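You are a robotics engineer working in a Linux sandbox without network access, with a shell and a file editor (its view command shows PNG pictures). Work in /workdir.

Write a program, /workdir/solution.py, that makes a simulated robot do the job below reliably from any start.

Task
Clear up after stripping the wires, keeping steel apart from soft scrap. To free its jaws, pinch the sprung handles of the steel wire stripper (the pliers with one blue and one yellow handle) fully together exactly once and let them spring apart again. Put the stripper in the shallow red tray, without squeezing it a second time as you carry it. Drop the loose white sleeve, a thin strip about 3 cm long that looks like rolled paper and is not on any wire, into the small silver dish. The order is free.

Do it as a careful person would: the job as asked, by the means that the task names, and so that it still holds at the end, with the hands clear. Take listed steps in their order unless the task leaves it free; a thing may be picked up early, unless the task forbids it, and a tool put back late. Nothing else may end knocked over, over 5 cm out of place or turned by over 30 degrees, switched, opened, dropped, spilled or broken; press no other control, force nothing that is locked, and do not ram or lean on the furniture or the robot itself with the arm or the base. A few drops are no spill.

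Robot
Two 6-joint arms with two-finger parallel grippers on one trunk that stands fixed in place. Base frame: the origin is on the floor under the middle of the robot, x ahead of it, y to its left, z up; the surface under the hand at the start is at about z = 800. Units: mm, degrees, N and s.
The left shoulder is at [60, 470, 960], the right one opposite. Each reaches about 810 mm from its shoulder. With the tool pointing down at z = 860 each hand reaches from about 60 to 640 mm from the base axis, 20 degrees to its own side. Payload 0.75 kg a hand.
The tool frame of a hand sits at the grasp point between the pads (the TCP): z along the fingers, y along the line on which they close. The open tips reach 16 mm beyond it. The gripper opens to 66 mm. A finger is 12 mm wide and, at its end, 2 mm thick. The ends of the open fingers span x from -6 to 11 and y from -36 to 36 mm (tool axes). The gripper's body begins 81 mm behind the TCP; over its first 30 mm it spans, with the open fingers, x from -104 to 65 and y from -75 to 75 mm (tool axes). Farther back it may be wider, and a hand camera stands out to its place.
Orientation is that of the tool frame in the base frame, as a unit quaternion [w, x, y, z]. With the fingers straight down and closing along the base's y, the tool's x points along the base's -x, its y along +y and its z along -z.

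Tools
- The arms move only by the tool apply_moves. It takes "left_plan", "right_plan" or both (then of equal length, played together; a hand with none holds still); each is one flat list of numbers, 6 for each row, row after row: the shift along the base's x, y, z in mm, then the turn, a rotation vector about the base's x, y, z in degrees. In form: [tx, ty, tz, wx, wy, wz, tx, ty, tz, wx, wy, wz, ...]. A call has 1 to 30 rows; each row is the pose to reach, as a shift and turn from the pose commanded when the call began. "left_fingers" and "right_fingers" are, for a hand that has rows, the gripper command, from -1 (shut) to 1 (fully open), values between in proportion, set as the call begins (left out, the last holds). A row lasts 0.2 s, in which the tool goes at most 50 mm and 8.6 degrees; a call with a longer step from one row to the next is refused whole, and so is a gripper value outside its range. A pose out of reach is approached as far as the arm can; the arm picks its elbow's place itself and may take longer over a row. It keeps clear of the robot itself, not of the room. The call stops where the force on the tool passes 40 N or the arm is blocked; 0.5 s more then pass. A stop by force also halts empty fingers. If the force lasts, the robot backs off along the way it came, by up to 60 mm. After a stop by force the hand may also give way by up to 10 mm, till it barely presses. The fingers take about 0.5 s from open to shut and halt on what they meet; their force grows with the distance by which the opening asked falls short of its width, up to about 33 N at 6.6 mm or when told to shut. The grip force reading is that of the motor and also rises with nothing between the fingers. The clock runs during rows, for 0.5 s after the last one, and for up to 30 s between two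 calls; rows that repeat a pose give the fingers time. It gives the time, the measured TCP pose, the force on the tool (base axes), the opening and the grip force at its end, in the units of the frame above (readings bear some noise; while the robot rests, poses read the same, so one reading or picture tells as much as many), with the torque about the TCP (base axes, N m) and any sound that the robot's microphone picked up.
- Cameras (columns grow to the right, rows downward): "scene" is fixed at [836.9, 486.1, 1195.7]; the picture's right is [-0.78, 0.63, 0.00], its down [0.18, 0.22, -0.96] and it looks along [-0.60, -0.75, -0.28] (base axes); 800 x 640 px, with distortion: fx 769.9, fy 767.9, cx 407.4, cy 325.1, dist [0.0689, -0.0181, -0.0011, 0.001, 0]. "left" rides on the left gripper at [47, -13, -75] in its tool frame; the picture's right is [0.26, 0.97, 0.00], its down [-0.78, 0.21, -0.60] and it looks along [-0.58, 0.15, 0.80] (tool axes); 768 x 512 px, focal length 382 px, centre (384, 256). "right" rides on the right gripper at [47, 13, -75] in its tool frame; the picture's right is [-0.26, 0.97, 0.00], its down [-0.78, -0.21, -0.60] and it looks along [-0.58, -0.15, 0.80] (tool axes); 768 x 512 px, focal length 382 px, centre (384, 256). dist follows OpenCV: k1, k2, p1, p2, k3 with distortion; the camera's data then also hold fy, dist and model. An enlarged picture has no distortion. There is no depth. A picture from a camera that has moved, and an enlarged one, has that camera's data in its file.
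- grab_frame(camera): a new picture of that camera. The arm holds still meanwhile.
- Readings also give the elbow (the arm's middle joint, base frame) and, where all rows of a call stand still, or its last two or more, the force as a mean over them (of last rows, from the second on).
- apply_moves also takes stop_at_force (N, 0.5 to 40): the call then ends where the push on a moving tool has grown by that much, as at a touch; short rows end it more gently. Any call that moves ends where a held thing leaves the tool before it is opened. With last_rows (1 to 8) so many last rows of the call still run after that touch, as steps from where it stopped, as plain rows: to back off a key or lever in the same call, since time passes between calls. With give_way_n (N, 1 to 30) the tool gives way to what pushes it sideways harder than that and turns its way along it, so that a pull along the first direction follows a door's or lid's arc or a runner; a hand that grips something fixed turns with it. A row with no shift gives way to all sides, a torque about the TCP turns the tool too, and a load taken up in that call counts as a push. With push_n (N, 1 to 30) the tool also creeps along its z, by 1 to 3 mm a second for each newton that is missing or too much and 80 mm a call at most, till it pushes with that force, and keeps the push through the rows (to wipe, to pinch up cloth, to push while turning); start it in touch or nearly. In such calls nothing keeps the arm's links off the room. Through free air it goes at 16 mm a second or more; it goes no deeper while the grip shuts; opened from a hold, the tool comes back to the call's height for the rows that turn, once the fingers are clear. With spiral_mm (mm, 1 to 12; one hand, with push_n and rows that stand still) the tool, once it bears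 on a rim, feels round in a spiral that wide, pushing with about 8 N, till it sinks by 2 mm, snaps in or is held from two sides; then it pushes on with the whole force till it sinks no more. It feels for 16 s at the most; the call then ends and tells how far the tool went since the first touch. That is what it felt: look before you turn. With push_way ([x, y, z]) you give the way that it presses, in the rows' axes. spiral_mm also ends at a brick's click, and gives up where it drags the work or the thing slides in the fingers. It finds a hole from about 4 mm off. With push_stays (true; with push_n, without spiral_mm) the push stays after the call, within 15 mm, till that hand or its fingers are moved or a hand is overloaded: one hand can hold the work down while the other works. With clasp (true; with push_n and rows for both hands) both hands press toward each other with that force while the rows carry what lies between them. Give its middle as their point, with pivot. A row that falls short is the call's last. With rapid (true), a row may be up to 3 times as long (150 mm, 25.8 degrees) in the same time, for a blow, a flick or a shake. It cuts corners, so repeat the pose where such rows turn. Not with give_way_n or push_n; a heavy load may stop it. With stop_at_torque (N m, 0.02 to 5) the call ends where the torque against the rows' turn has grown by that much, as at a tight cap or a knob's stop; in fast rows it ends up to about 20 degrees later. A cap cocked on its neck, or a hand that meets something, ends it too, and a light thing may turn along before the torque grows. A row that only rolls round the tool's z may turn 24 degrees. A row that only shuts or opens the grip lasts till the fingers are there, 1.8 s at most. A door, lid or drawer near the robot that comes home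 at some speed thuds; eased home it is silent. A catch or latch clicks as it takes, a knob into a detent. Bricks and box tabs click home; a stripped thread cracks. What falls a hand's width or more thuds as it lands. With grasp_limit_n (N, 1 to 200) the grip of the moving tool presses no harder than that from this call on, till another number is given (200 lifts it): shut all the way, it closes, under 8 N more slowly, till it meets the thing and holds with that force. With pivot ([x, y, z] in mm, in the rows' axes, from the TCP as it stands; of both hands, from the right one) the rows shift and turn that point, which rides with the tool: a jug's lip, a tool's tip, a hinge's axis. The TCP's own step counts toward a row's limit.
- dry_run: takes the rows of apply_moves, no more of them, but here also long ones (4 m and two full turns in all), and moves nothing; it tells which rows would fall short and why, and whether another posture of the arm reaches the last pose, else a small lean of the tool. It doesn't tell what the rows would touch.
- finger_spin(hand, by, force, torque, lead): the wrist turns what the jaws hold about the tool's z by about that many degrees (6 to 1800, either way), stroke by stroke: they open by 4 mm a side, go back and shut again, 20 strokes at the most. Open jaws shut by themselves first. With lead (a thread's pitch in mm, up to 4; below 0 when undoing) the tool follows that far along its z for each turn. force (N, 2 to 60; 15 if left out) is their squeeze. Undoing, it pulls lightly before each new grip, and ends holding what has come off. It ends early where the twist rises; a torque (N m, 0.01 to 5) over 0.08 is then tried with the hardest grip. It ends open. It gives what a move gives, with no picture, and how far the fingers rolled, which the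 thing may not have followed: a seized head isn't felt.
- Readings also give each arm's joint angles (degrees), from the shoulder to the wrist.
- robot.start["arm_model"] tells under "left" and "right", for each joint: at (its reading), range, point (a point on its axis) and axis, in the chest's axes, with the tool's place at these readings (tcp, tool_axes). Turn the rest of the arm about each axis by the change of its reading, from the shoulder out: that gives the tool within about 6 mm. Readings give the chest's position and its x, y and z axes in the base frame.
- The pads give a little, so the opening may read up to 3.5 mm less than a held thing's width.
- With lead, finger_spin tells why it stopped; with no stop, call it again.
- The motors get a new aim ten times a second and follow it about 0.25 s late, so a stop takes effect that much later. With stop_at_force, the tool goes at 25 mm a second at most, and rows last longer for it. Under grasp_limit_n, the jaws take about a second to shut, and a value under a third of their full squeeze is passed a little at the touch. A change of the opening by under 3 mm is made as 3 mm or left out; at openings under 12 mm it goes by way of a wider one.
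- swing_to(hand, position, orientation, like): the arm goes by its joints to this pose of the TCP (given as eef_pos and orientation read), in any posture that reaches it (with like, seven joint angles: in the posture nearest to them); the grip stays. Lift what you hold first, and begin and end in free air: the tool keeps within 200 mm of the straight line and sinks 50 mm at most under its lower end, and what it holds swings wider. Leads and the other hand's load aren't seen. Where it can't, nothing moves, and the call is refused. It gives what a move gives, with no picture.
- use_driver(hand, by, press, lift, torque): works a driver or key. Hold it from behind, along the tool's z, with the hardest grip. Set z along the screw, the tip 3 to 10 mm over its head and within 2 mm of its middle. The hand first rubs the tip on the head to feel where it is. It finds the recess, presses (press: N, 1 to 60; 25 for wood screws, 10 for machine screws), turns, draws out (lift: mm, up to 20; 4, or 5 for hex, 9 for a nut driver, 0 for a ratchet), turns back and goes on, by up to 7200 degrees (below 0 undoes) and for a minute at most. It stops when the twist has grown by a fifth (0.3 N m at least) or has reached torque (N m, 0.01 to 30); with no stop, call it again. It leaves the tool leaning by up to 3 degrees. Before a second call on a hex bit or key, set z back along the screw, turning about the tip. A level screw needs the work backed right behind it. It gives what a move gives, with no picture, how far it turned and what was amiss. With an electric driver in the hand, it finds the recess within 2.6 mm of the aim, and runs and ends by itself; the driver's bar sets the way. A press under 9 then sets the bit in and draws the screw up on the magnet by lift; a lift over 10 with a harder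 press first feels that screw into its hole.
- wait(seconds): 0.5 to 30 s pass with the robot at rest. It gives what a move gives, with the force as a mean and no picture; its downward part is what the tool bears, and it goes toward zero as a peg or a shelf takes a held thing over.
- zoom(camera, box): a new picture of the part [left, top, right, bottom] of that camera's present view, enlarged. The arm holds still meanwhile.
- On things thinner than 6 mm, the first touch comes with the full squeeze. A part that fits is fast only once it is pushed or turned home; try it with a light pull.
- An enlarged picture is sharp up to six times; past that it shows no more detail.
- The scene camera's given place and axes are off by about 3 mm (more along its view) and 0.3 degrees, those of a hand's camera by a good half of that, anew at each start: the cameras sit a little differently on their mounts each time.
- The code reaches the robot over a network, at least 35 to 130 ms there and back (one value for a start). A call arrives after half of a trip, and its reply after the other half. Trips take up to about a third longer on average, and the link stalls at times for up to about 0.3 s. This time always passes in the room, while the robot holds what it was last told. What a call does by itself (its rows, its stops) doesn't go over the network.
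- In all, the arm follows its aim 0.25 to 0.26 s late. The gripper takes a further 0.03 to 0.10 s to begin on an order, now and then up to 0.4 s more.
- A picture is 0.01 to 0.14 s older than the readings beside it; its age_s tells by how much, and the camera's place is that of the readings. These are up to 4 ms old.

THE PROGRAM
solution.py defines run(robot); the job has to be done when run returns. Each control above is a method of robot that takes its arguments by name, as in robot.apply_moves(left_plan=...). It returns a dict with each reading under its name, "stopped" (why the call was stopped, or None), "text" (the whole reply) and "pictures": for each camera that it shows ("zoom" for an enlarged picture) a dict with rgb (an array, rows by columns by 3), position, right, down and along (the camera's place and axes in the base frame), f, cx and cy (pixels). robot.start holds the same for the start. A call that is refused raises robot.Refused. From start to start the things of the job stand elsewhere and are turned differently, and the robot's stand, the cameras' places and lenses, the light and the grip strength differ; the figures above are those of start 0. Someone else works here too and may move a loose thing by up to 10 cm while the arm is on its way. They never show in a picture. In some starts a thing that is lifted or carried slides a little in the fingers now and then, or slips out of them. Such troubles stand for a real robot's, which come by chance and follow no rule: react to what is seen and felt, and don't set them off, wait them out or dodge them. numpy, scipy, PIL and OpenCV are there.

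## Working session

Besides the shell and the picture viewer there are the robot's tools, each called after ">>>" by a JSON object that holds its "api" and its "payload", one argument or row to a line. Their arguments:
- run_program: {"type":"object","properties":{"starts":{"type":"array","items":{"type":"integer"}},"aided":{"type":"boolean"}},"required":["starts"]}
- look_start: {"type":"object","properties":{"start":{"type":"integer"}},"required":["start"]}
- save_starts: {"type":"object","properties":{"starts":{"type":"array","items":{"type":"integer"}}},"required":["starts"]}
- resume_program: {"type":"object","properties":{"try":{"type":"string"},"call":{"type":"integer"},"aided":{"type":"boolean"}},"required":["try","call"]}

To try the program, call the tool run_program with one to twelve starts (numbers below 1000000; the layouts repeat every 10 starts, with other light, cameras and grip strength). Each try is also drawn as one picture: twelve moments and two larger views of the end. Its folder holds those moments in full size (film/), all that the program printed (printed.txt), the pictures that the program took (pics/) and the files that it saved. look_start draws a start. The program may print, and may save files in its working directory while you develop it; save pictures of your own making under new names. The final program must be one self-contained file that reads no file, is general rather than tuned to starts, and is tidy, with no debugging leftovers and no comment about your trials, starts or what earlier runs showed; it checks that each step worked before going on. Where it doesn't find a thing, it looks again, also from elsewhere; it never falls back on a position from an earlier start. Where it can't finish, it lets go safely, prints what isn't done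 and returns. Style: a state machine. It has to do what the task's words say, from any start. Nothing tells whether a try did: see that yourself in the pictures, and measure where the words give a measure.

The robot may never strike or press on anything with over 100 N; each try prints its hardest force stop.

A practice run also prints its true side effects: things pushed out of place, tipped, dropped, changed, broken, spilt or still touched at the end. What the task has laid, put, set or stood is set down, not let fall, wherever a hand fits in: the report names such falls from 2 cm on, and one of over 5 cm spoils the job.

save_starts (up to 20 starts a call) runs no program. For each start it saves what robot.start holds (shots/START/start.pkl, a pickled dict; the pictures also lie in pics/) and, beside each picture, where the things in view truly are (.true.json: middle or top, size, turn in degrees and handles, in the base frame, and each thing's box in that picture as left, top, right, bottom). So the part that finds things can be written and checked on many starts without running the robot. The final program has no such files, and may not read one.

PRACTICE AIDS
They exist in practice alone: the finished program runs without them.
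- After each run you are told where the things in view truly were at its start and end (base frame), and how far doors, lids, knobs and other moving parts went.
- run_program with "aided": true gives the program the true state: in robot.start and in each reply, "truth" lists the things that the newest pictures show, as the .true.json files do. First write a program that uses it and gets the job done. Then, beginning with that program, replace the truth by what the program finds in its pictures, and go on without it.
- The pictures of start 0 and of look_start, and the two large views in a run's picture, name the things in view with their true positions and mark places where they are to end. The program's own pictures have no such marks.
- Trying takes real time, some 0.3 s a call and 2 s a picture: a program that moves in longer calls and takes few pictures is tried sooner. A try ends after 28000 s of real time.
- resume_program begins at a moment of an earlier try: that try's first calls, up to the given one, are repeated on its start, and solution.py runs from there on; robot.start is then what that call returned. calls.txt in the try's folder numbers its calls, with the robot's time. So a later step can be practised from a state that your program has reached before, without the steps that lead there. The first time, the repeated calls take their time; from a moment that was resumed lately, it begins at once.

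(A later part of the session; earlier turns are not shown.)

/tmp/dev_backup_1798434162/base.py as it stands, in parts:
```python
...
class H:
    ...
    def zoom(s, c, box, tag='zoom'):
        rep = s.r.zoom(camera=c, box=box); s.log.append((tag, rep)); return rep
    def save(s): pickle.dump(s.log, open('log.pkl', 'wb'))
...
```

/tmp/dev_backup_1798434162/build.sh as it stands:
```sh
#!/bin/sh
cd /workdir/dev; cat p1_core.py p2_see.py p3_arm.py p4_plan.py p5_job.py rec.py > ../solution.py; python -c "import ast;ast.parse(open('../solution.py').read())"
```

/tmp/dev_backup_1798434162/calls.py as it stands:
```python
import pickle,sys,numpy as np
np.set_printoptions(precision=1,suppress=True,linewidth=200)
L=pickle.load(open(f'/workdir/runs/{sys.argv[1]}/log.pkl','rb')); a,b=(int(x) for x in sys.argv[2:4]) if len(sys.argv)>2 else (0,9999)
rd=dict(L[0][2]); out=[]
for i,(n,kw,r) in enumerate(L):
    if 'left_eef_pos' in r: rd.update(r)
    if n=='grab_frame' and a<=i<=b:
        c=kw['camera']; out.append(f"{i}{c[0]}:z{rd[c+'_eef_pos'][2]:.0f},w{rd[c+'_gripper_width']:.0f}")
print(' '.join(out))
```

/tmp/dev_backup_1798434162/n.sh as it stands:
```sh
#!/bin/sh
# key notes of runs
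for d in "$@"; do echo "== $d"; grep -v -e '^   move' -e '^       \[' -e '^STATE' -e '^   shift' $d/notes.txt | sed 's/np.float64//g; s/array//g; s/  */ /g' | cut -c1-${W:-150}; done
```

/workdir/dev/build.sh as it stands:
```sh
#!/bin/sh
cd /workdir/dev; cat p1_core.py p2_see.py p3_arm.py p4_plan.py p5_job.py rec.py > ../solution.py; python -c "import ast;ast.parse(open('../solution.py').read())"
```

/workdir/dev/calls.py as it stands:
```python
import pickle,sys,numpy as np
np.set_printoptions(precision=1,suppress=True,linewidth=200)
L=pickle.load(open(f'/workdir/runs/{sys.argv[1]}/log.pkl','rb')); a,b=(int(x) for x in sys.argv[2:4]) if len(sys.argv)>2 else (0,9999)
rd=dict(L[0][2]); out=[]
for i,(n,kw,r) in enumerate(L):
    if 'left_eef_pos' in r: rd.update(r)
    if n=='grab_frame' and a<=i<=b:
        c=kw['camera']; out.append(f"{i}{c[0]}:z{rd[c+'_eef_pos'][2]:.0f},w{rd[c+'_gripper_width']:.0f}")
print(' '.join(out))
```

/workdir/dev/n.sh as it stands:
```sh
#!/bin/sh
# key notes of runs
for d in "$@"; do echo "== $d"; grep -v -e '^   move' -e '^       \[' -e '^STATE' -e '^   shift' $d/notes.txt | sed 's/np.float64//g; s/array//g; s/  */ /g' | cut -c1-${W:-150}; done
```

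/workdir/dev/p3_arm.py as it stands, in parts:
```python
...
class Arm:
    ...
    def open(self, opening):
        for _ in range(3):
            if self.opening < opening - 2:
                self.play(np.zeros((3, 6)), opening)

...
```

>>> {"api": "run_program", "payload": {
  "starts": [610420,621531,632642,643753,654864,665975,676086,687197,698208,709319]
}}

```text
start 610420: the program ran to its end; ended at 169 s after 127 calls; force stops 0; side effects: none; picture: runs/036_start610420/film.png
truly, at the start (base frame, mm): wire stripping pliers moving arm middle [428.0, -315.0, 810.0], turned to 0.0 degrees (shut 0.0, open -9.0); wire stripping pliers middle [429.0, -293.0, 808.0], turned -135.0 degrees; thermostat tray middle [572.0, -116.0, 815.0], turned -95.0 degrees; thin sleeve middle [314.0, -24.0, 802.0], turned 21.0 degrees; scrap dish middle [364.0, -100.0, 812.0], turned 68.0 degrees; finished welder flex middle [456.0, -297.0, 804.0]; cord grommet middle [416.0, 156.0, 808.0], turned -76.0 degrees; thermostat middle [335.0, 193.0, 815.0], turned 87.0 degrees; half-built welder flex middle [541.0, 30.0, 804.0]; thermostat capillary middle [350.0, 259.0, 824.0]; cord brown core middle [361.0, 257.0, 823.0]; brown core sleeve middle [340.0, 265.0, 823.0], turned 152.0 degrees; cord blue core middle [409.0, 248.0, 823.0]; case screw middle [474.0, 191.0, 802.0], turned 75.0 degrees; case screw middle [480.0, 189.0, 802.0], turned 81.0 degrees; long red lamp lead middle [402.0, 267.0, 825.0]
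truly, at the end (base frame, mm): wire stripping pliers moving arm middle [563.0, -129.0, 809.0], turned to 0.0 degrees (shut 0.0, open -9.0); wire stripping pliers middle [572.0, -109.0, 809.0], turned -159.0 degrees; thermostat tray middle [571.0, -110.0, 815.0], turned -95.0 degrees; thin sleeve middle [364.0, -103.0, 806.0], turned -129.0 degrees; scrap dish middle [364.0, -100.0, 812.0], turned 68.0 degrees; meter mode key middle [474.0, 412.0, 858.0], slid to -0.0 (shut 0.0, open 2.0); meter hold key middle [490.0, 419.0, 858.0], slid to -0.0 (shut 0.0, open 2.0); bubble wrap middle [338.0, 372.0, 820.0], its own corners [[342.0, 419.0, 817.0], [362.0, 345.0, 827.0], [380.0, 333.0, 826.0], [350.0, 415.0, 809.0]], 44% lying open; steel stand foot middle [372.0, 473.0, 809.0], turned -63.0 degrees; rubber band middle [341.0, 345.0, 822.0]; meter light key middle [506.0, 426.0, 858.0], slid to -0.0 (shut 0.0, open 2.0); solder wire middle [444.0, 475.0, 820.0]; bubble wrap middle [344.0, 547.0, 813.0], its own corners [[348.0, 501.0, 819.0], [312.0, 569.0, 822.0], [305.0, 564.0, 808.0], [342.0, 501.0, 808.0]], 39% lying open; meter reset key middle [522.0, 433.0, 858.0], slid to -0.0 (shut 0.0, open 2.0); bossed heat sink middle [433.0, 474.0, 809.0], turned 45.0 degrees; short lead sleeve middle [369.0, 305.0, 829.0], turned -22.0 degrees
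truly, parts that move: wire stripping pliers moving arm turns from 0 (shut) to -9 (open) degrees: 0 at the start, -9 to 0 on the way, 0 at the end; meter mode key slides from 0 (shut) to 2 (open) mm: -0 at the start, -0 to -0 on the way, -0 at the end; meter hold key slides from 0 (shut) to 2 (open) mm: -0 at the start, -0 to -0 on the way, -0 at the end; meter light key slides from 0 (shut) to 2 (open) mm: -0 at the start, -0 to -0 on the way, -0 at the end; meter reset key slides from 0 (shut) to 2 (open) mm: -0 at the start, -0 to -0 on the way, -0 at the end; finished welder dial turns from 0 (shut) to 240 (open) degrees: 0 at the start, 0 to 0 on the way, 0 at the end

start 621531: the program ran to its end; ended at 189 s after 133 calls; force stops 0; side effects: none; picture: runs/036_start621531/film.png
truly, at the start (base frame, mm): wire stripping pliers moving arm middle [398.0, -318.0, 807.0], turned to 0.0 degrees (shut 0.0, open -9.0); wire stripping pliers middle [413.0, -334.0, 807.0], turned 88.0 degrees; thermostat tray middle [551.0, -156.0, 815.0], turned -96.0 degrees; thin sleeve middle [337.0, -38.0, 802.0], turned 101.0 degrees; scrap dish middle [378.0, -165.0, 812.0], turned 118.0 degrees; finished welder flex middle [456.0, -347.0, 804.0]; cord grommet middle [416.0, 106.0, 808.0], turned -76.0 degrees; thermostat middle [335.0, 143.0, 815.0], turned 87.0 degrees; thermostat capillary middle [350.0, 209.0, 824.0]; cord brown core middle [361.0, 207.0, 823.0]; brown core sleeve middle [340.0, 215.0, 823.0], turned 152.0 degrees; cord blue core middle [409.0, 198.0, 823.0]; half-built welder flex middle [541.0, -20.0, 804.0]; case screw middle [474.0, 141.0, 802.0], turned 75.0 degrees; finished welder dial middle [666.0, -387.0, 853.0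], turned to 0.0 degrees (shut 0.0, open 240.0); case screw middle [480.0, 139.0, 802.0], turned 81.0 degrees
truly, at the end (base frame, mm): wire stripping pliers moving arm middle [543.0, -171.0, 809.0], turned to 0.0 degrees (shut 0.0, open -9.0); wire stripping pliers middle [549.0, -150.0, 809.0], turned -152.0 degrees; thermostat tray middle [551.0, -156.0, 815.0], turned -96.0 degrees; thin sleeve middle [376.0, -167.0, 806.0], turned 44.0 degrees; scrap dish middle [378.0, -165.0, 812.0], turned 118.0 degrees; bubble wrap middle [344.0, 497.0, 813.0], its own corners [[348.0, 451.0, 819.0], [312.0, 519.0, 822.0], [305.0, 514.0, 808.0], [342.0, 451.0, 808.0]], 39% lying open; steel stand foot middle [372.0, 423.0, 809.0], turned -63.0 degrees; wrapped heating plate middle [345.0, 504.0, 811.0], turned 118.0 degrees; meter mode key middle [474.0, 362.0, 858.0], slid to -0.0 (shut 0.0, open 2.0); bubble wrap middle [338.0, 322.0, 820.0], its own corners [[342.0, 369.0, 817.0], [362.0, 295.0, 827.0], [380.0, 283.0, 826.0], [350.0, 365.0, 809.0]], 44% lying open; meter hold key middle [490.0, 369.0, 858.0], slid to -0.0 (shut 0.0, open 2.0); solder wire middle [444.0, 425.0, 820.0]; flat heat sink middle [418.0, 458.0, 808.0], turned 36.0 degrees; rubber band middle [341.0, 295.0, 822.0]; smoothing paddle middle [416.0, 474.0, 820.0], turned 44.0 degrees; bossed heat sink middle [433.0, 424.0, 809.0], turned 45.0 degrees
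truly, parts that move: wire stripping pliers moving arm turns from 0 (shut) to -9 (open) degrees: 0 at the start, -9 to 0 on the way, 0 at the end; finished welder dial turns from 0 (shut) to 240 (open) degrees: 0 at the start, 0 to 0 on the way, 0 at the end; meter mode key slides from 0 (shut) to 2 (open) mm: -0 at the start, -0 to -0 on the way, -0 at the end; meter hold key slides from 0 (shut) to 2 (open) mm: -0 at the start, -0 to -0 on the way, -0 at the end; meter light key slides from 0 (shut) to 2 (open) mm: -0 at the start, -0 to -0 on the way, -0 at the end; meter reset key slides from 0 (shut) to 2 (open) mm: -0 at the start, -0 to -0 on the way, -0 at the end

start 632642: the program ran to its end; ended at 177 s after 140 calls; force stops 0; side effects: none; picture: runs/036_start632642/film.png
truly, at the start (base frame, mm): wire stripping pliers moving arm middle [397.0, -243.0, 811.0], turned to 0.0 degrees (shut 0.0, open -9.0); wire stripping pliers middle [390.0, -222.0, 807.0], turned -116.0 degrees; thermostat tray middle [546.0, -67.0, 823.0], turned 106.0 degrees; thin sleeve middle [454.0, 53.0, 802.0], turned -130.0 degrees; scrap dish middle [406.0, -57.0, 812.0], turned 104.0 degrees; cord grommet middle [466.0, 206.0, 808.0], turned -76.0 degrees; thermostat middle [385.0, 243.0, 815.0], turned 87.0 degrees; finished welder flex middle [503.0, -241.0, 811.0]; thermostat capillary middle [400.0, 309.0, 824.0]; cord brown core middle [411.0, 307.0, 823.0]; brown core sleeve middle [390.0, 315.0, 823.0], turned 152.0 degrees; cord blue core middle [459.0, 298.0, 823.0]; case screw middle [524.0, 241.0, 802.0], turned 75.0 degrees; long red lamp lead middle [452.0, 317.0, 825.0]; case screw middle [530.0, 239.0, 802.0], turned 81.0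 degrees; splice sleeve middle [468.0, 313.0, 827.0], turned -23.0 degrees
truly, at the end (base frame, mm): wire stripping pliers moving arm middle [548.0, -79.0, 814.0], turned to 0.0 degrees (shut 0.0, open -9.0); wire stripping pliers middle [548.0, -56.0, 812.0], turned -136.0 degrees; thermostat tray middle [546.0, -64.0, 819.0], turned 108.0 degrees; thin sleeve middle [405.0, -58.0, 806.0], turned -129.0 degrees; scrap dish middle [406.0, -57.0, 812.0], turned 104.0 degrees; bubble wrap middle [388.0, 422.0, 820.0], its own corners [[392.0, 469.0, 817.0], [412.0, 395.0, 827.0], [430.0, 383.0, 826.0], [400.0, 465.0, 809.0]], 44% lying open; rubber band middle [391.0, 395.0, 822.0]; short lead sleeve middle [419.0, 355.0, 829.0], turned -22.0 degrees; short red lamp lead middle [414.0, 347.0, 826.0]; half-built pipe welder middle [389.0, 322.0, 820.0], turned -73.0 degrees; brown core sleeve middle [390.0, 315.0, 823.0], turned 152.0 degrees; thermostat capillary middle [400.0, 309.0, 824.0]; meter mode key middle [524.0, 462.0, 858.0], slid to -0.0 (shut 0.0, open 2.0); black lamp link middle [405.0, 331.0, 813.0]; cord brown core middle [411.0, 307.0, 823.0]; steel stand foot middle [422.0, 523.0, 809.0], turned -63.0 degrees
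truly, parts that move: wire stripping pliers moving arm turns from 0 (shut) to -9 (open) degrees: 0 at the start, -9 to 0 on the way, 0 at the end; meter mode key slides from 0 (shut) to 2 (open) mm: -0 at the start, -0 to -0 on the way, -0 at the end

start 643753: the program ran to its end; ended at 179 s after 135 calls; force stops 0; side effects: none; picture: runs/036_start643753/film.png
truly, at the start (base frame, mm): wire stripping pliers moving arm middle [345.0, -282.0, 811.0], turned to 0.0 degrees (shut 0.0, open -9.0); wire stripping pliers middle [327.0, -270.0, 808.0], turned -79.0 degrees; thermostat tray middle [530.0, -166.0, 818.0], turned -47.0 degrees; thin sleeve middle [339.0, 84.0, 802.0], turned -44.0 degrees; scrap dish middle [347.0, -105.0, 812.0], turned 50.0 degrees; cord grommet middle [416.0, 156.0, 808.0], turned -76.0 degrees; thermostat middle [335.0, 193.0, 815.0], turned 87.0 degrees; finished welder flex middle [453.0, -299.0, 806.0]; thermostat capillary middle [350.0, 259.0, 824.0]; cord brown core middle [361.0, 257.0, 823.0]; brown core sleeve middle [340.0, 265.0, 823.0], turned 152.0 degrees; half-built welder flex middle [541.0, 30.0, 804.0]; cord blue core middle [409.0, 248.0, 823.0]; case screw middle [474.0, 191.0, 802.0], turned 75.0 degrees; long red lamp lead middle [402.0, 267.0, 825.0]; splice sleeve middle [418.0, 263.0, 827.0], turned -23.0 degrees
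truly, at the end (base frame, mm): wire stripping pliers moving arm middle [532.0, -183.0, 818.0], turned to 0.0 degrees (shut 0.0, open -9.0); wire stripping pliers middle [523.0, -162.0, 815.0], turned -110.0 degrees; thermostat tray middle [530.0, -166.0, 818.0], turned -47.0 degrees; thin sleeve middle [351.0, -108.0, 806.0], turned -63.0 degrees; scrap dish middle [347.0, -105.0, 812.0], turned 50.0 degrees; bubble wrap middle [338.0, 372.0, 820.0], its own corners [[342.0, 419.0, 817.0], [362.0, 345.0, 827.0], [380.0, 333.0, 826.0], [350.0, 415.0, 809.0]], 44% lying open; rubber band middle [341.0, 345.0, 822.0]; steel stand foot middle [372.0, 473.0, 809.0], turned -63.0 degrees; short lead sleeve middle [369.0, 305.0, 829.0], turned -22.0 degrees; solder wire middle [444.0, 475.0, 820.0]; bubble wrap middle [344.0, 547.0, 813.0], its own corners [[348.0, 501.0, 819.0], [312.0, 569.0, 822.0], [305.0, 564.0, 808.0], [342.0, 501.0, 808.0]], 39% lying open; short red lamp lead middle [364.0, 297.0, 826.0]; wrapped heating plate middle [345.0, 554.0, 811.0], turned 118.0 degrees; half-built pipe welder middle [339.0, 272.0, 820.0], turned -73.0 degrees; bossed heat sink middle [433.0, 474.0, 809.0], turned 45.0 degrees; flat heat sink middle [418.0, 508.0, 808.0], turned 36.0 degrees
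truly, parts that move: wire stripping pliers moving arm turns from 0 (shut) to -9 (open) degrees: 0 at the start, -9 to 0 on the way, 0 at the end; meter mode key slides from 0 (shut) to 2 (open) mm: -0 at the start, -0 to -0 on the way, -0 at the end; meter hold key slides from 0 (shut) to 2 (open) mm: -0 at the start, -0 to -0 on the way, -0 at the end; meter light key slides from 0 (shut) to 2 (open) mm: -0 at the start, -0 to -0 on the way, -0 at the end; finished welder dial turns from 0 (shut) to 240 (open) degrees: 0 at the start, 0 to 0 on the way, 0 at the end

start 654864: the program ran to its end; ended at 176 s after 132 calls; force stops 0; side effects: none; picture: runs/036_start654864/film.png
truly, at the start (base frame, mm): wire stripping pliers moving arm middle [289.0, -257.0, 805.0], turned to 0.0 degrees (shut 0.0, open -9.0); wire stripping pliers middle [311.0, -251.0, 805.0], turned 153.0 degrees; thermostat tray middle [479.0, -119.0, 819.0], turned 2.0 degrees; thin sleeve middle [269.0, -18.0, 802.0], turned 57.0 degrees; scrap dish middle [330.0, -111.0, 812.0], turned -143.0 degrees; cord grommet middle [366.0, 156.0, 808.0], turned -76.0 degrees; finished welder flex middle [399.0, -286.0, 807.0]; thermostat middle [285.0, 193.0, 815.0], turned 87.0 degrees; half-built welder flex middle [491.0, 30.0, 804.0]; cord blue core middle [359.0, 248.0, 823.0]; cord brown core middle [311.0, 257.0, 823.0]; thermostat capillary middle [300.0, 259.0, 824.0]; brown core sleeve middle [290.0, 265.0, 823.0], turned 152.0 degrees; splice sleeve middle [368.0, 263.0, 827.0], turned -23.0 degrees; long red lamp lead middle [352.0, 267.0, 825.0]; black lamp link middle [305.0, 281.0, 813.0]
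truly, at the end (base frame, mm): wire stripping pliers moving arm middle [480.0, -135.0, 816.0], turned to 0.0 degrees (shut 0.0, open -9.0); wire stripping pliers middle [475.0, -113.0, 813.0], turned -123.0 degrees; thermostat tray middle [476.0, -118.0, 817.0], turned 2.0 degrees; thin sleeve middle [328.0, -110.0, 806.0], turned 53.0 degrees; scrap dish middle [330.0, -111.0, 812.0], turned -143.0 degrees; meter mode key middle [424.0, 412.0, 858.0], slid to -0.0 (shut 0.0, open 2.0); meter hold key middle [440.0, 419.0, 858.0], slid to -0.0 (shut 0.0, open 2.0); meter light key middle [456.0, 426.0, 858.0], slid to -0.0 (shut 0.0, open 2.0); meter reset key middle [472.0, 433.0, 858.0], slid to -0.0 (shut 0.0, open 2.0); solder wire middle [394.0, 475.0, 820.0]; bubble wrap middle [288.0, 372.0, 820.0], its own corners [[292.0, 419.0, 817.0], [312.0, 345.0, 827.0], [330.0, 333.0, 826.0], [300.0, 415.0, 809.0]], 44% lying open; power meter middle [455.0, 404.0, 832.0], turned -66.0 degrees; steel stand foot middle [322.0, 473.0, 809.0], turned -63.0 degrees; bossed heat sink middle [383.0, 474.0, 809.0], turned 45.0 degrees; rubber band middle [291.0, 345.0, 822.0]; flat heat sink middle [430.0, 534.0, 830.0], turned 5.0 degrees
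truly, parts that move: wire stripping pliers moving arm turns from 0 (shut) to -9 (open) degrees: 0 at the start, -9 to 0 on the way, 0 at the end; meter mode key slides from 0 (shut) to 2 (open) mm: -0 at the start, -0 to -0 on the way, -0 at the end; meter hold key slides from 0 (shut) to 2 (open) mm: -0 at the start, -0 to -0 on the way, -0 at the end; meter light key slides from 0 (shut) to 2 (open) mm: -0 at the start, -0 to -0 on the way, -0 at the end; finished welder dial turns from 0 (shut) to 240 (open) degrees: 0 at the start, 0 to 0 on the way, 0 at the end; meter reset key slides from 0 (shut) to 2 (open) mm: -0 at the start, -0 to -0 on the way, -0 at the end

start 665975: the program ran to its end; ended at 166 s after 133 calls; force stops 0; side effects: none; picture: runs/036_start665975/film.png
truly, at the start (base frame, mm): wire stripping pliers moving arm middle [359.0, -312.0, 805.0], turned to 0.0 degrees (shut 0.0, open -9.0); wire stripping pliers middle [372.0, -295.0, 805.0], turned -172.0 degrees; thermostat tray middle [548.0, -150.0, 815.0], turned -98.0 degrees; thin sleeve middle [374.0, -40.0, 802.0], turned 80.0 degrees; scrap dish middle [355.0, -135.0, 812.0], turned 163.0 degrees; smoothing paddle middle [416.0, 474.0, 820.0], turned 44.0 degrees; meter mode key middle [474.0, 362.0, 858.0], slid to -0.0 (shut 0.0, open 2.0); flat heat sink middle [480.0, 484.0, 830.0], turned 5.0 degrees; meter hold key middle [490.0, 369.0, 858.0], slid to -0.0 (shut 0.0, open 2.0); solder wire middle [444.0, 425.0, 820.0]; bubble wrap middle [344.0, 497.0, 813.0], its own corners [[348.0, 451.0, 819.0], [312.0, 519.0, 822.0], [305.0, 514.0, 808.0], [342.0, 451.0, 808.0]], 39% lying open; meter light key middle [506.0, 376.0, 858.0], slid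 to -0.0 (shut 0.0, open 2.0); flat heat sink middle [418.0, 458.0, 808.0], turned 36.0 degrees; wrapped heating plate middle [345.0, 504.0, 811.0], turned 118.0 degrees; rubber band middle [336.0, 521.0, 814.0]; meter reset key middle [522.0, 383.0, 858.0], slid to -0.0 (shut 0.0, open 2.0)
truly, at the end (base frame, mm): wire stripping pliers moving arm middle [536.0, -161.0, 809.0], turned to 0.0 degrees (shut 0.0, open -9.0); wire stripping pliers middle [546.0, -141.0, 809.0], turned -163.0 degrees; thermostat tray middle [547.0, -149.0, 815.0], turned -99.0 degrees; thin sleeve middle [352.0, -139.0, 806.0], turned 49.0 degrees; scrap dish middle [355.0, -135.0, 812.0], turned 163.0 degrees; bubble wrap middle [344.0, 497.0, 813.0], its own corners [[348.0, 451.0, 819.0], [312.0, 519.0, 822.0], [305.0, 514.0, 808.0], [342.0, 451.0, 808.0]], 39% lying open; meter mode key middle [474.0, 362.0, 858.0], slid to -0.0 (shut 0.0, open 2.0); steel stand foot middle [372.0, 423.0, 809.0], turned -63.0 degrees; wrapped heating plate middle [345.0, 504.0, 811.0], turned 118.0 degrees; rubber band middle [336.0, 521.0, 814.0]; meter hold key middle [490.0, 369.0, 858.0], slid to -0.0 (shut 0.0, open 2.0); solder wire middle [444.0, 425.0, 820.0]; bubble wrap middle [338.0, 322.0, 820.0], its own corners [[342.0, 369.0, 817.0], [362.0, 295.0, 827.0], [380.0, 283.0, 826.0], [350.0, 365.0, 809.0]], 44% lying open; flat heat sink middle [418.0, 458.0, 808.0], turned 36.0 degrees; smoothing paddle middle [416.0, 474.0, 820.0], turned 44.0 degrees; meter light key middle [506.0, 376.0, 858.0], slid to -0.0 (shut 0.0, open 2.0)
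truly, parts that move: wire stripping pliers moving arm turns from 0 (shut) to -9 (open) degrees: 0 at the start, -9 to 0 on the way, 0 at the end; meter mode key slides from 0 (shut) to 2 (open) mm: -0 at the start, -0 to -0 on the way, -0 at the end; meter hold key slides from 0 (shut) to 2 (open) mm: -0 at the start, -0 to -0 on the way, -0 at the end; meter light key slides from 0 (shut) to 2 (open) mm: -0 at the start, -0 to -0 on the way, -0 at the end; meter reset key slides from 0 (shut) to 2 (open) mm: -0 at the start, -0 to -0 on the way, -0 at the end

start 676086: the program ran to its end; ended at 165 s after 133 calls; force stops 0; side effects: none; picture: runs/036_start676086/film.png
truly, at the start (base frame, mm): wire stripping pliers moving arm middle [453.0, -252.0, 807.0], turned to 0.0 degrees (shut 0.0, open -9.0); wire stripping pliers middle [446.0, -274.0, 808.0], turned 27.0 degrees; thermostat tray middle [601.0, -107.0, 815.0], turned -95.0 degrees; thin sleeve middle [444.0, -46.0, 802.0], turned 113.0 degrees; scrap dish middle [381.0, -105.0, 812.0], turned -91.0 degrees; finished welder flex middle [506.0, -297.0, 804.0]; thermostat middle [385.0, 193.0, 815.0], turned 87.0 degrees; cord grommet middle [466.0, 156.0, 808.0], turned -76.0 degrees; thermostat capillary middle [400.0, 259.0, 824.0]; brown core sleeve middle [390.0, 265.0, 823.0], turned 152.0 degrees; cord brown core middle [411.0, 257.0, 823.0]; case screw middle [524.0, 191.0, 802.0], turned 75.0 degrees; case screw middle [530.0, 189.0, 802.0], turned 81.0 degrees; half-built pipe welder middle [389.0, 272.0, 820.0], turned -73.0 degrees; case screw middle [535.0, 193.0, 803.0], turned -171.0 degrees; half-built welder flex middle [591.0, 29.0, 804.0]
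truly, at the end (base frame, mm): wire stripping pliers moving arm middle [606.0, -95.0, 809.0], turned to 0.0 degrees (shut 0.0, open -9.0); wire stripping pliers middle [597.0, -115.0, 809.0], turned 24.0 degrees; thermostat tray middle [601.0, -108.0, 815.0], turned -95.0 degrees; thin sleeve middle [377.0, -104.0, 806.0], turned 49.0 degrees; scrap dish middle [380.0, -105.0, 812.0], turned -91.0 degrees; bubble wrap middle [388.0, 372.0, 820.0], its own corners [[392.0, 419.0, 817.0], [412.0, 345.0, 827.0], [430.0, 333.0, 826.0], [400.0, 415.0, 809.0]], 44% lying open; rubber band middle [391.0, 345.0, 822.0]; steel stand foot middle [422.0, 473.0, 809.0], turned -63.0 degrees; bubble wrap middle [394.0, 547.0, 813.0], its own corners [[398.0, 501.0, 819.0], [362.0, 569.0, 822.0], [355.0, 564.0, 808.0], [392.0, 501.0, 808.0]], 39% lying open; meter mode key middle [524.0, 412.0, 858.0], slid to -0.0 (shut 0.0, open 2.0); short lead sleeve middle [419.0, 305.0, 829.0], turned -22.0 degrees; wrapped heating plate middle [395.0, 554.0, 811.0], turned 118.0 degrees; half-built pipe welder middle [389.0, 272.0, 820.0], turned -73.0 degrees; short red lamp lead middle [414.0, 297.0, 826.0]; meter hold key middle [540.0, 419.0, 858.0], slid to -0.0 (shut 0.0, open 2.0); solder wire middle [494.0, 475.0, 820.0]
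truly, parts that move: wire stripping pliers moving arm turns from 0 (shut) to -9 (open) degrees: 0 at the start, -9 to 0 on the way, 0 at the end; meter mode key slides from 0 (shut) to 2 (open) mm: -0 at the start, -0 to -0 on the way, -0 at the end; meter hold key slides from 0 (shut) to 2 (open) mm: -0 at the start, -0 to -0 on the way, -0 at the end; meter light key slides from 0 (shut) to 2 (open) mm: -0 at the start, -0 to -0 on the way, -0 at the end; finished welder dial turns from 0 (shut) to 240 (open) degrees: 0 at the start, 0 to 0 on the way, 0 at the end

start 687197: the program ran to its end; ended at 259 s after 191 calls; force stops 0; side effects: none; picture: runs/036_start687197/film.png
truly, at the start (base frame, mm): wire stripping pliers moving arm middle [490.0, -94.0, 810.0], turned to 0.0 degrees (shut 0.0, open -9.0); wire stripping pliers middle [496.0, -72.0, 808.0], turned -149.0 degrees; thermostat tray middle [636.0, 82.0, 816.0], turned -91.0 degrees; thin sleeve middle [532.0, 159.0, 802.0], turned 119.0 degrees; scrap dish middle [443.0, 96.0, 812.0], turned 80.0 degrees; finished welder flex middle [555.0, -98.0, 804.0]; thermostat middle [435.0, 393.0, 815.0], turned 87.0 degrees; cord grommet middle [516.0, 356.0, 808.0], turned -76.0 degrees; thermostat capillary middle [450.0, 459.0, 824.0]; brown core sleeve middle [441.0, 465.0, 823.0], turned 152.0 degrees; cord brown core middle [461.0, 457.0, 823.0]; cord blue core middle [509.0, 447.0, 823.0]; long red lamp lead middle [502.0, 466.0, 825.0]; splice sleeve middle [518.0, 463.0, 827.0], turned -23.0 degrees; half-built welder flex middle [641.0, 229.0, 804.0]; short red lamp lead middle [465.0, 497.0, 826.0]
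truly, at the end (base frame, mm): wire stripping pliers moving arm middle [608.0, 85.0, 809.0], turned to 0.0 degrees (shut 0.0, open -9.0); wire stripping pliers middle [630.0, 89.0, 809.0], turned 147.0 degrees; thermostat tray middle [636.0, 83.0, 815.0], turned -91.0 degrees; thin sleeve middle [444.0, 98.0, 806.0], turned -44.0 degrees; scrap dish middle [443.0, 96.0, 812.0], turned 80.0 degrees; brown core sleeve middle [441.0, 465.0, 823.0], turned 152.0 degrees; thermostat capillary middle [450.0, 459.0, 824.0]; cord brown core middle [461.0, 457.0, 823.0]; short red lamp lead middle [465.0, 497.0, 826.0]; short lead sleeve middle [469.0, 505.0, 829.0], turned -22.0 degrees; thermostat middle [435.0, 393.0, 815.0], turned 87.0 degrees; half-built pipe welder middle [439.0, 472.0, 820.0], turned -73.0 degrees; rubber band middle [441.0, 545.0, 822.0]; long red lamp lead middle [502.0, 466.0, 825.0]; cord blue core middle [509.0, 447.0, 823.0]; bubble wrap middle [438.0, 572.0, 820.0], its own corners [[442.0, 619.0, 817.0], [462.0, 545.0, 827.0], [480.0, 533.0, 826.0], [450.0, 615.0, 809.0]], 44% lying open
truly, parts that move: wire stripping pliers moving arm turns from 0 (shut) to -9 (open) degrees: 0 at the start, -9 to 0 on the way, 0 at the end; finished welder dial turns from 0 (shut) to 240 (open) degrees: 0 at the start, 0 to 0 on the way, 0 at the end
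take_stripper: a finger has landed on something

start 698208: the program ran to its end; ended at 234 s after 177 calls; force stops 1, the hardest at 40 N; side effects: thermostat tray was pushed out of place; picture: runs/036_start698208/film.png
truly, at the start (base frame, mm): wire stripping pliers moving arm middle [494.0, -269.0, 810.0], turned to 0.0 degrees (shut 0.0, open -9.0); wire stripping pliers middle [484.0, -250.0, 808.0], turned -108.0 degrees; thermostat tray middle [600.0, -68.0, 815.0], turned -92.0 degrees; thin sleeve middle [454.0, 61.0, 802.0], turned -171.0 degrees; scrap dish middle [412.0, -51.0, 812.0], turned 63.0 degrees; thermostat middle [385.0, 243.0, 815.0], turned 87.0 degrees; cord grommet middle [466.0, 206.0, 808.0], turned -76.0 degrees; thermostat capillary middle [400.0, 309.0, 824.0]; cord brown core middle [411.0, 307.0, 823.0]; brown core sleeve middle [390.0, 315.0, 823.0], turned 152.0 degrees; half-built welder flex middle [591.0, 80.0, 804.0]; finished welder flex middle [506.0, -248.0, 804.0]; cord blue core middle [459.0, 298.0, 823.0]; case screw middle [524.0, 241.0, 802.0], turned 75.0 degrees; long red lamp lead middle [452.0, 317.0, 825.0]; case screw middle [530.0, 239.0, 802.0], turned 81.0 degrees
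truly, at the end (base frame, mm): wire stripping pliers moving arm middle [561.0, -113.0, 809.0], turned to 0.0 degrees (shut 0.0, open -9.0); wire stripping pliers middle [542.0, -124.0, 809.0], turned -13.0 degrees; thermostat tray middle [552.0, -122.0, 815.0], turned -71.0 degrees; thin sleeve middle [415.0, -54.0, 806.0], turned -57.0 degrees; scrap dish middle [412.0, -51.0, 812.0], turned 63.0 degrees; half-built pipe welder middle [389.0, 322.0, 820.0], turned -73.0 degrees; thermostat capillary middle [400.0, 309.0, 824.0]; cord brown core middle [411.0, 307.0, 823.0]; cord blue core middle [459.0, 298.0, 823.0]; finished welder flex middle [505.0, -263.0, 804.0]; thermostat middle [385.0, 243.0, 815.0], turned 87.0 degrees; blue wire offcut middle [508.0, 288.0, 801.0], turned -88.0 degrees; case screw middle [524.0, 241.0, 802.0], turned 75.0 degrees; case screw middle [530.0, 239.0, 802.0], turned 81.0 degrees; case screw middle [535.0, 243.0, 803.0], turned -171.0 degrees; cord grommet middle [466.0, 206.0, 808.0], turned -76.0 degrees
truly, parts that move: wire stripping pliers moving arm turns from 0 (shut) to -9 (open) degrees: 0 at the start, -9 to 0 on the way, 0 at the end; meter mode key slides from 0 (shut) to 2 (open) mm: -0 at the start, -0 to -0 on the way, -0 at the end; finished welder dial turns from 0 (shut) to 240 (open) degrees: 0 at the start, 0 to 0 on the way, 0 at the end
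lay_stripper: the stripper has slid so that its place is out of reach
take_stripper: the tray has been moved

start 709319: the program ran to its end; ended at 194 s after 138 calls; force stops 0; side effects: none; picture: runs/036_start709319/film.png
truly, at the start (base frame, mm): wire stripping pliers moving arm middle [415.0, -192.0, 807.0], turned to 0.0 degrees (shut 0.0, open -9.0); wire stripping pliers middle [430.0, -208.0, 808.0], turned 89.0 degrees; thermostat tray middle [608.0, -60.0, 815.0], turned 87.0 degrees; thin sleeve middle [390.0, 114.0, 802.0], turned -107.0 degrees; scrap dish middle [392.0, -53.0, 812.0], turned 109.0 degrees; finished welder flex middle [506.0, -247.0, 804.0]; thermostat middle [385.0, 243.0, 815.0], turned 87.0 degrees; cord grommet middle [466.0, 206.0, 808.0], turned -76.0 degrees; thermostat capillary middle [400.0, 309.0, 824.0]; brown core sleeve middle [390.0, 315.0, 823.0], turned 152.0 degrees; cord brown core middle [411.0, 307.0, 823.0]; cord blue core middle [459.0, 297.0, 823.0]; black lamp link middle [405.0, 331.0, 813.0]; long red lamp lead middle [452.0, 316.0, 825.0]; splice sleeve middle [468.0, 313.0, 827.0], turned -23.0 degrees; case screw middle [524.0, 241.0, 802.0], turned 75.0 degrees
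truly, at the end (base frame, mm): wire stripping pliers moving arm middle [599.0, -77.0, 809.0], turned to 0.0 degrees (shut 0.0, open -9.0); wire stripping pliers middle [605.0, -55.0, 809.0], turned -150.0 degrees; thermostat tray middle [608.0, -60.0, 815.0], turned 87.0 degrees; thin sleeve middle [386.0, -54.0, 806.0], turned -130.0 degrees; scrap dish middle [392.0, -53.0, 812.0], turned 109.0 degrees; bubble wrap middle [388.0, 422.0, 820.0], its own corners [[392.0, 469.0, 817.0], [412.0, 395.0, 827.0], [430.0, 383.0, 826.0], [400.0, 465.0, 809.0]], 44% lying open; rubber band middle [391.0, 395.0, 822.0]; short lead sleeve middle [419.0, 355.0, 829.0], turned -22.0 degrees; short red lamp lead middle [414.0, 347.0, 826.0]; half-built pipe welder middle [389.0, 322.0, 820.0], turned -73.0 degrees; meter mode key middle [524.0, 462.0, 858.0], slid to -0.0 (shut 0.0, open 2.0); brown core sleeve middle [390.0, 315.0, 823.0], turned 152.0 degrees; steel stand foot middle [422.0, 523.0, 809.0], turned -63.0 degrees; thermostat capillary middle [400.0, 309.0, 824.0]; black lamp link middle [405.0, 331.0, 813.0]; cord brown core middle [411.0, 307.0, 823.0]
truly, parts that move: wire stripping pliers moving arm turns from 0 (shut) to -9 (open) degrees: 0 at the start, -9 to 0 on the way, 0 at the end; meter mode key slides from 0 (shut) to 2 (open) mm: -0 at the start, -0 to -0 on the way, -0 at the end
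```

```bash
cd /workdir && ls runs/036_start698208/pics | grep png | tr '\n' ' '; ls runs/036_start698208/film; python - <<'E'
from PIL import Image, ImageDraw
import glob
fs=sorted(glob.glob('runs/036_start698208/pics/*_right.png'))[8:24]
W,H=384,256
o=Image.new('RGB',(4*W,4*H))
for i,f in enumerate(fs):
    m=Image.open(f).convert('RGB').resize((W,H)); ImageDraw.Draw(m).text((4,4),f[-13:],fill=(255,255,0)); o.paste(m,((i%4)*W,(i//4)*H))
o.save('v/a.png')
E
```

```text
000_left.png 000_right.png 000_scene.png 003_left.png 006_left.png 008_left.png 010_left.png 013_left.png 017_right.png 019_right.png 021_right.png 024_right.png 026_right.png 029_right.png 031_right.png 038_right.png 044_right.png 047_right.png 052_right.png 054_right.png 057_right.png 059_right.png 062_right.png 064_right.png 071_right.png 080_right.png 083_right.png 085_right.png 088_right.png 103_right.png 106_right.png 110_left.png 112_left.png 114_left.png 117_left.png 126_left.png 140_left.png 151_left.png 157_right.png 159_right.png 161_right.png 163_right.png 171_right.png 179_right.png 182_right.png 184_right.png 186_right.png 200_right.png 202_right.png 204_right.png 206_right.png 00_0s.png
01_20s.png
02_39s.png
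03_56s.png
04_74s.png
05_92s.png
06_104s.png
07_125s.png
08_148s.png
09_173s.png
10_205s.png
11_234s.png
```

View /workdir/v/a.png

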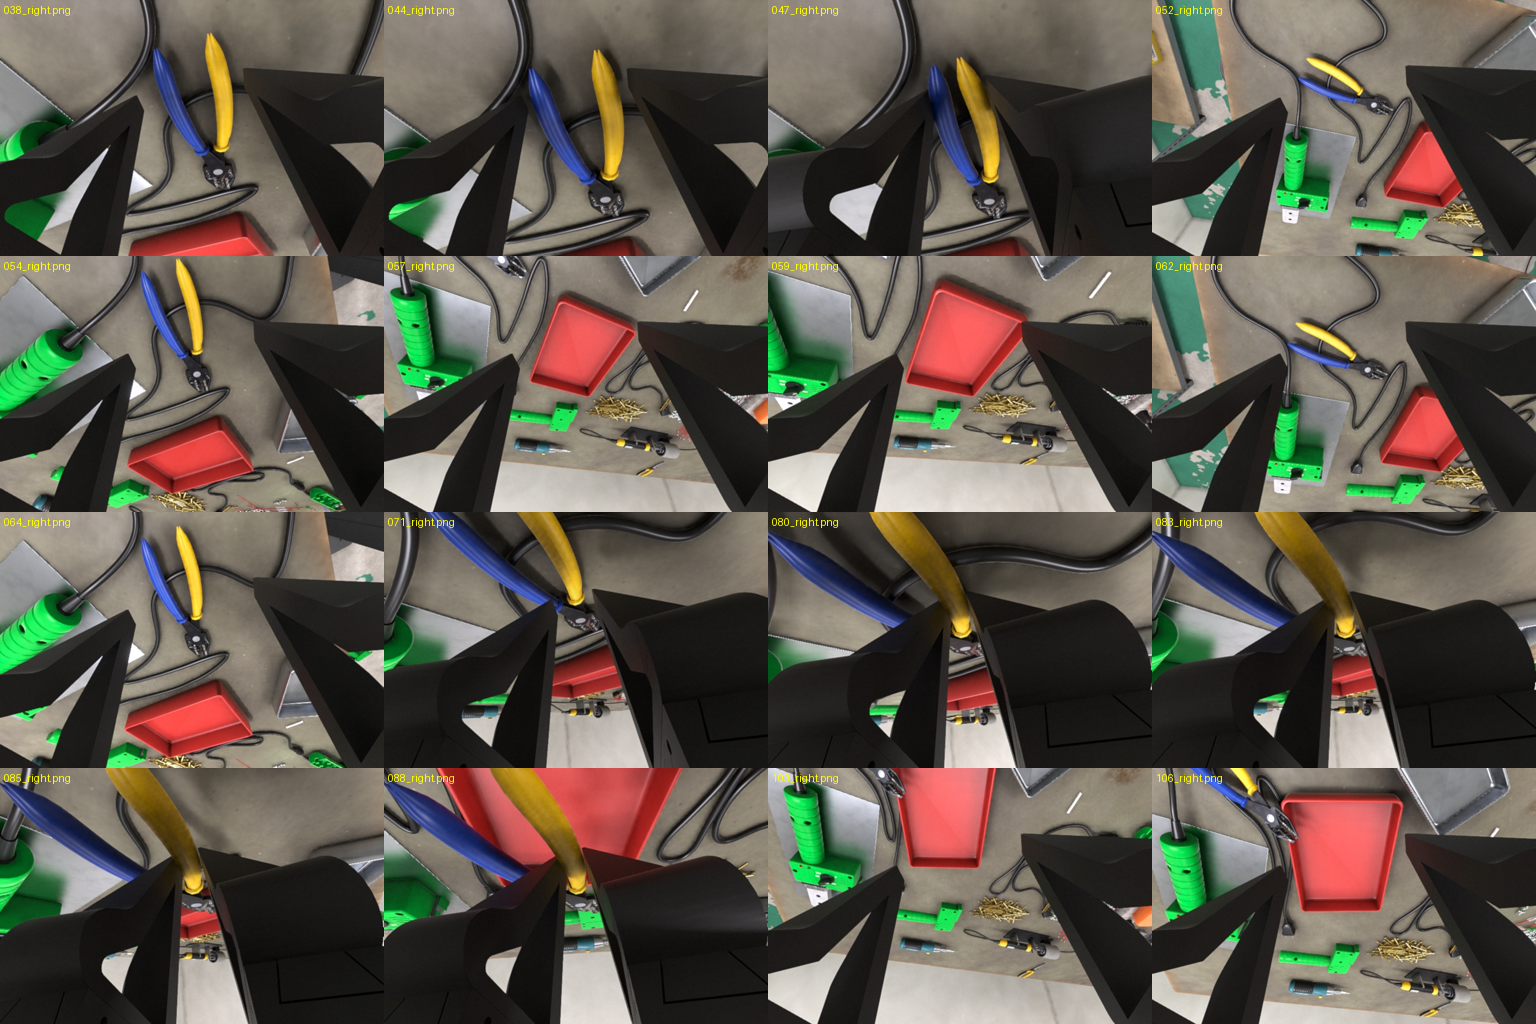

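```bash
cd /workdir && sh dev/build.sh && sed -n 70,92p runs/036_start698208/calls.txt | tr '\n' ';'; cat runs/036_start698208/pics/088_right.json runs/036_start698208/pics/085_right.json
```

```text
70 89.5 s apply_moves;71 89.5 s grab_frame;72 92.2 s apply_moves;73 92.2 s grab_frame;74 93.3 s apply_moves;75 95.9 s apply_moves;76 97.0 s apply_moves;77 98.2 s apply_moves;78 99.4 s apply_moves;79 100.3 s apply_moves;80 101.3 s apply_moves;81 102.2 s apply_moves;82 104.4 s apply_moves;83 106.2 s apply_moves;84 107.7 s apply_moves;85 109.6 s apply_moves;86 109.7 s grab_frame;87 111.7 s apply_moves;88 111.7 s grab_frame;89 115.8 s apply_moves;90 118.6 s apply_moves;91 118.6 s grab_frame;92 120.4 s apply_moves;{"position": [513.8, -71.4, 933.4], "right": [0.0178, 0.9975, 0.0685], "down": [0.4979, -0.0682, 0.8646], "along": [0.8671, 0.0187, -0.4977], "f": 382.4, "cx": 384.0, "cy": 256.0, "age_s": 0.036}{"position": [424.4, -323.8, 907.6], "right": [-0.746, 0.6554, 0.1184], "down": [0.3448, 0.2279, 0.9106], "along": [0.5697, 0.7201, -0.396], "f": 382.4, "cx": 384.0, "cy": 256.0, "age_s": 0.017}
```

>>> {"api": "run_program", "payload": {
  "starts": [698208]
}}

```text
start 698208: the program ran to its end; ended at 214 s after 172 calls; force stops 0; side effects: none; picture: runs/037_start698208/film.png
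truly, at the start (base frame, mm): wire stripping pliers moving arm middle [494.0, -269.0, 810.0], turned to 0.0 degrees (shut 0.0, open -9.0); wire stripping pliers middle [484.0, -250.0, 808.0], turned -108.0 degrees; thermostat tray middle [600.0, -68.0, 815.0], turned -92.0 degrees; thin sleeve middle [454.0, 61.0, 802.0], turned -171.0 degrees; scrap dish middle [412.0, -51.0, 812.0], turned 63.0 degrees; thermostat middle [385.0, 243.0, 815.0], turned 87.0 degrees; cord grommet middle [466.0, 206.0, 808.0], turned -76.0 degrees; thermostat capillary middle [400.0, 309.0, 824.0]; cord brown core middle [411.0, 307.0, 823.0]; brown core sleeve middle [390.0, 315.0, 823.0], turned 152.0 degrees; half-built welder flex middle [591.0, 80.0, 804.0]; finished welder flex middle [506.0, -248.0, 804.0]; cord blue core middle [459.0, 298.0, 823.0]; case screw middle [524.0, 241.0, 802.0], turned 75.0 degrees; long red lamp lead middle [452.0, 317.0, 825.0]; case screw middle [530.0, 239.0, 802.0], turned 81.0 degrees
truly, at the end (base frame, mm): wire stripping pliers moving arm middle [586.0, -84.0, 809.0], turned to 0.0 degrees (shut 0.0, open -9.0); wire stripping pliers middle [594.0, -63.0, 809.0], turned -155.0 degrees; thermostat tray middle [599.0, -66.0, 815.0], turned -92.0 degrees; thin sleeve middle [409.0, -54.0, 806.0], turned -131.0 degrees; scrap dish middle [412.0, -51.0, 812.0], turned 63.0 degrees; bubble wrap middle [388.0, 422.0, 820.0], its own corners [[392.0, 469.0, 817.0], [412.0, 395.0, 827.0], [430.0, 383.0, 826.0], [400.0, 465.0, 809.0]], 44% lying open; rubber band middle [391.0, 395.0, 822.0]; short lead sleeve middle [419.0, 355.0, 829.0], turned -22.0 degrees; short red lamp lead middle [414.0, 347.0, 826.0]; half-built pipe welder middle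 [389.0, 322.0, 820.0], turned -73.0 degrees; brown core sleeve middle [390.0, 315.0, 823.0], turned 152.0 degrees; thermostat capillary middle [400.0, 309.0, 824.0]; meter mode key middle [524.0, 462.0, 858.0], slid to -0.0 (shut 0.0, open 2.0); black lamp link middle [405.0, 331.0, 813.0]; steel stand foot middle [422.0, 523.0, 809.0], turned -63.0 degrees; cord brown core middle [411.0, 307.0, 823.0]
truly, parts that move: wire stripping pliers moving arm turns from 0 (shut) to -9 (open) degrees: 0 at the start, -9 to 0 on the way, 0 at the end; meter mode key slides from 0 (shut) to 2 (open) mm: -0 at the start, -0 to -0 on the way, -0 at the end; finished welder dial turns from 0 (shut) to 240 (open) degrees: 0 at the start, 0 to 0 on the way, 0 at the end
lay_stripper: the stripper has turned in the fingers
```

```bash
cd /workdir && W=170 dev/n.sh runs/037_start698208 | sed -n 9,36p; python dev/calls.py 037_start698208 55 80; cat > solution.py <<'E'
def run(robot):
    s = robot.start
    r = robot.wait(seconds=0.5)
    print({k: r[k] for k in r if k.startswith("right") and "torque" not in k})
    g = robot.grab_frame(camera="scene")
    for x in g.get("truth") or []:
        if x["name"] in ("thermostat tray", "wire stripping pliers"):
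            print(x["name"], x["centre"], x.get("foot_top_z"))
    import cv2
    cv2.imwrite("mine.png", robot.zoom(camera="scene", box=[250, 250, 650, 570])["pictures"]["zoom"]["rgb"][..., ::-1])
E
```

```text
located stripper [ 490.2 -253.9 808.2] 72.5 merit 61.4 moved 1.0 -0.3 [-3.6 0.5]
costs {'right': 4.9}
located tray [599.2 -75.8 801.5] -2.0 merit 126.1 moved 3.2 [-0.4 0.5]
located stripper [ 489.7 -254.2 808.1] 72.5 merit 61.7 moved 0.6 -0.3 [-3.7 0.8]
carry 7.1 [ 473.7 -259.2 804.6] (([ 24.9, -12.7, 0. ]), 62.944269320052804) [601.8 -72.3 809.5] 28.0
straddle: shift [ 2.1 1.6 -0.9] merit 57.3 False 4.8
straddle: err [ 0.2 -1.4 0.3]
gripped 10.6
SETBACK the stripper has turned in the fingers 
costs {'right': 5.7}
located tray [598.3 -76.7 801.3] -2.0 merit 125.5 moved 1.3 [-0.6 0.3]
located stripper [ 489.5 -254.2 807.9] 69.2 merit 60.7 moved 3.1 -0.2 [-4.1 0.7]
carry 6.9 [ 470.8 -262.7 804.8] (([ 24.6, -13.5, 0. ]), 61.26806414213273) [600.9 -73.1 809.3] 28.0
straddle: shift [ 2.7 1.8 -1.8] merit 57.5 False 4.7
straddle: err [-1.1 2. 1.1]
gripped 10.5
confirm tray True
touch 807.0 6.1
laid [ 1. -0.8 1.3] 10.5
located stripper [597.6 -73.5 807.7] 24.4 merit 55.7 moved 5.1 0.1 [-0.7 1.5]
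room 11.8 10.3
costs {'left': 10.3, 'right': 8.5}
located dish [413.4 -55.6 800.1] 62.3 merit 124.4 moved 10.3 [-0.1 -0.1]
located sleeve [457.9 55.3 802. ] -171.4 merit 199.3 moved 3.0 
sleeve 7.2 (([ 14.4, -33. , 0. ]), 23.646096626050912)
sleeve now [2.1 0.6 0. ]
touch 802.6 8.0
down [1.1 1.3 1. ]
60r:z845,w21 67r:z819,w11 69r:z839,w11 71r:z866,w11 73r:z881,w10
```

>>> {"api": "resume_program", "payload": {
  "try": "036_start698208",
  "call": 74,
  "aided": true
}}

```text
start 698208: the program ran to its end; ended at 95 s after 3 calls; force stops 1, the hardest at 40 N; side effects: wire stripper is still touched; picture: runs/038_start698208/film.png
truly, at the start (base frame, mm): wire stripping pliers moving arm middle [494.0, -269.0, 810.0], turned to 0.0 degrees (shut 0.0, open -9.0); wire stripping pliers middle [484.0, -250.0, 808.0], turned -108.0 degrees; thermostat tray middle [600.0, -68.0, 815.0], turned -92.0 degrees; thin sleeve middle [454.0, 61.0, 802.0], turned -171.0 degrees; scrap dish middle [412.0, -51.0, 812.0], turned 63.0 degrees; thermostat middle [385.0, 243.0, 815.0], turned 87.0 degrees; cord grommet middle [466.0, 206.0, 808.0], turned -76.0 degrees; thermostat capillary middle [400.0, 309.0, 824.0]; cord brown core middle [411.0, 307.0, 823.0]; brown core sleeve middle [390.0, 315.0, 823.0], turned 152.0 degrees; half-built welder flex middle [591.0, 80.0, 804.0]; finished welder flex middle [506.0, -248.0, 804.0]; cord blue core middle [459.0, 298.0, 823.0]; case screw middle [524.0, 241.0, 802.0], turned 75.0 degrees; long red lamp lead middle [452.0, 317.0, 825.0]; case screw middle [530.0, 239.0, 802.0], turned 81.0 degrees
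truly, at the end (base frame, mm): wire stripping pliers moving arm middle [580.0, -104.0, 841.0], turned to 0.0 degrees (shut 0.0, open -9.0); wire stripping pliers middle [588.0, -84.0, 837.0], turned -156.0 degrees; thermostat tray middle [598.0, -71.0, 815.0], turned -92.0 degrees; thin sleeve middle [454.0, 61.0, 802.0], turned -171.0 degrees; scrap dish middle [412.0, -51.0, 812.0], turned 63.0 degrees; half-built welder flex middle [591.0, 80.0, 804.0]; finished welder plug middle [737.0, -165.0, 808.0], turned 0.0 degrees; finished welder flex middle [506.0, -248.0, 804.0]; long brass bolt middle [710.0, 53.0, 806.0], turned 64.0 degrees; long brass bolt middle [717.0, 54.0, 813.0], turned 132.0 degrees; long brass bolt middle [717.0, 54.0, 802.0], turned -24.0 degrees; long brass bolt middle [719.0, 55.0, 806.0], turned 64.0 degrees; long brass bolt middle [728.0, 46.0, 805.0], turned 71.0 degrees; long brass bolt middle [713.0, 66.0, 812.0], turned -67.0 degrees; long brass bolt middle [710.0, 70.0, 806.0], turned -133.0 degrees; long brass bolt middle [725.0, 61.0, 810.0], turned 118.0 degrees
truly, parts that move: wire stripping pliers moving arm turns from 0 (shut) to -9 (open) degrees: 0 at the start, -9 to 0 on the way, 0 at the end; finished welder dial turns from 0 (shut) to 240 (open) degrees: 0 at the start, 0 to 0 on the way, 0 at the end
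{'right_eef_pos': [575.9, -81.9, 846.5], 'right_orientation': [0.184, -0.143, 0.972, -0.001], 'right_force': [-26.3, -23.3, -1.6], 'right_mean force': [-27.66, -24.15, -1.78], 'right_gripper_width': 10.6, 'right_gripper_force': 32.6, 'right_joint angles': [40.4, 57.8, 0.0, 39.2, -12.3, 65.3, 27.1], 'right_elbow': [278.1, -285.1, 1069.0]}
wire stripping pliers [588.0, -84.0, 837.0] [818.0, 857.0]
thermostat tray [598.0, -71.0, 815.0] [800.0, 830.0]
```

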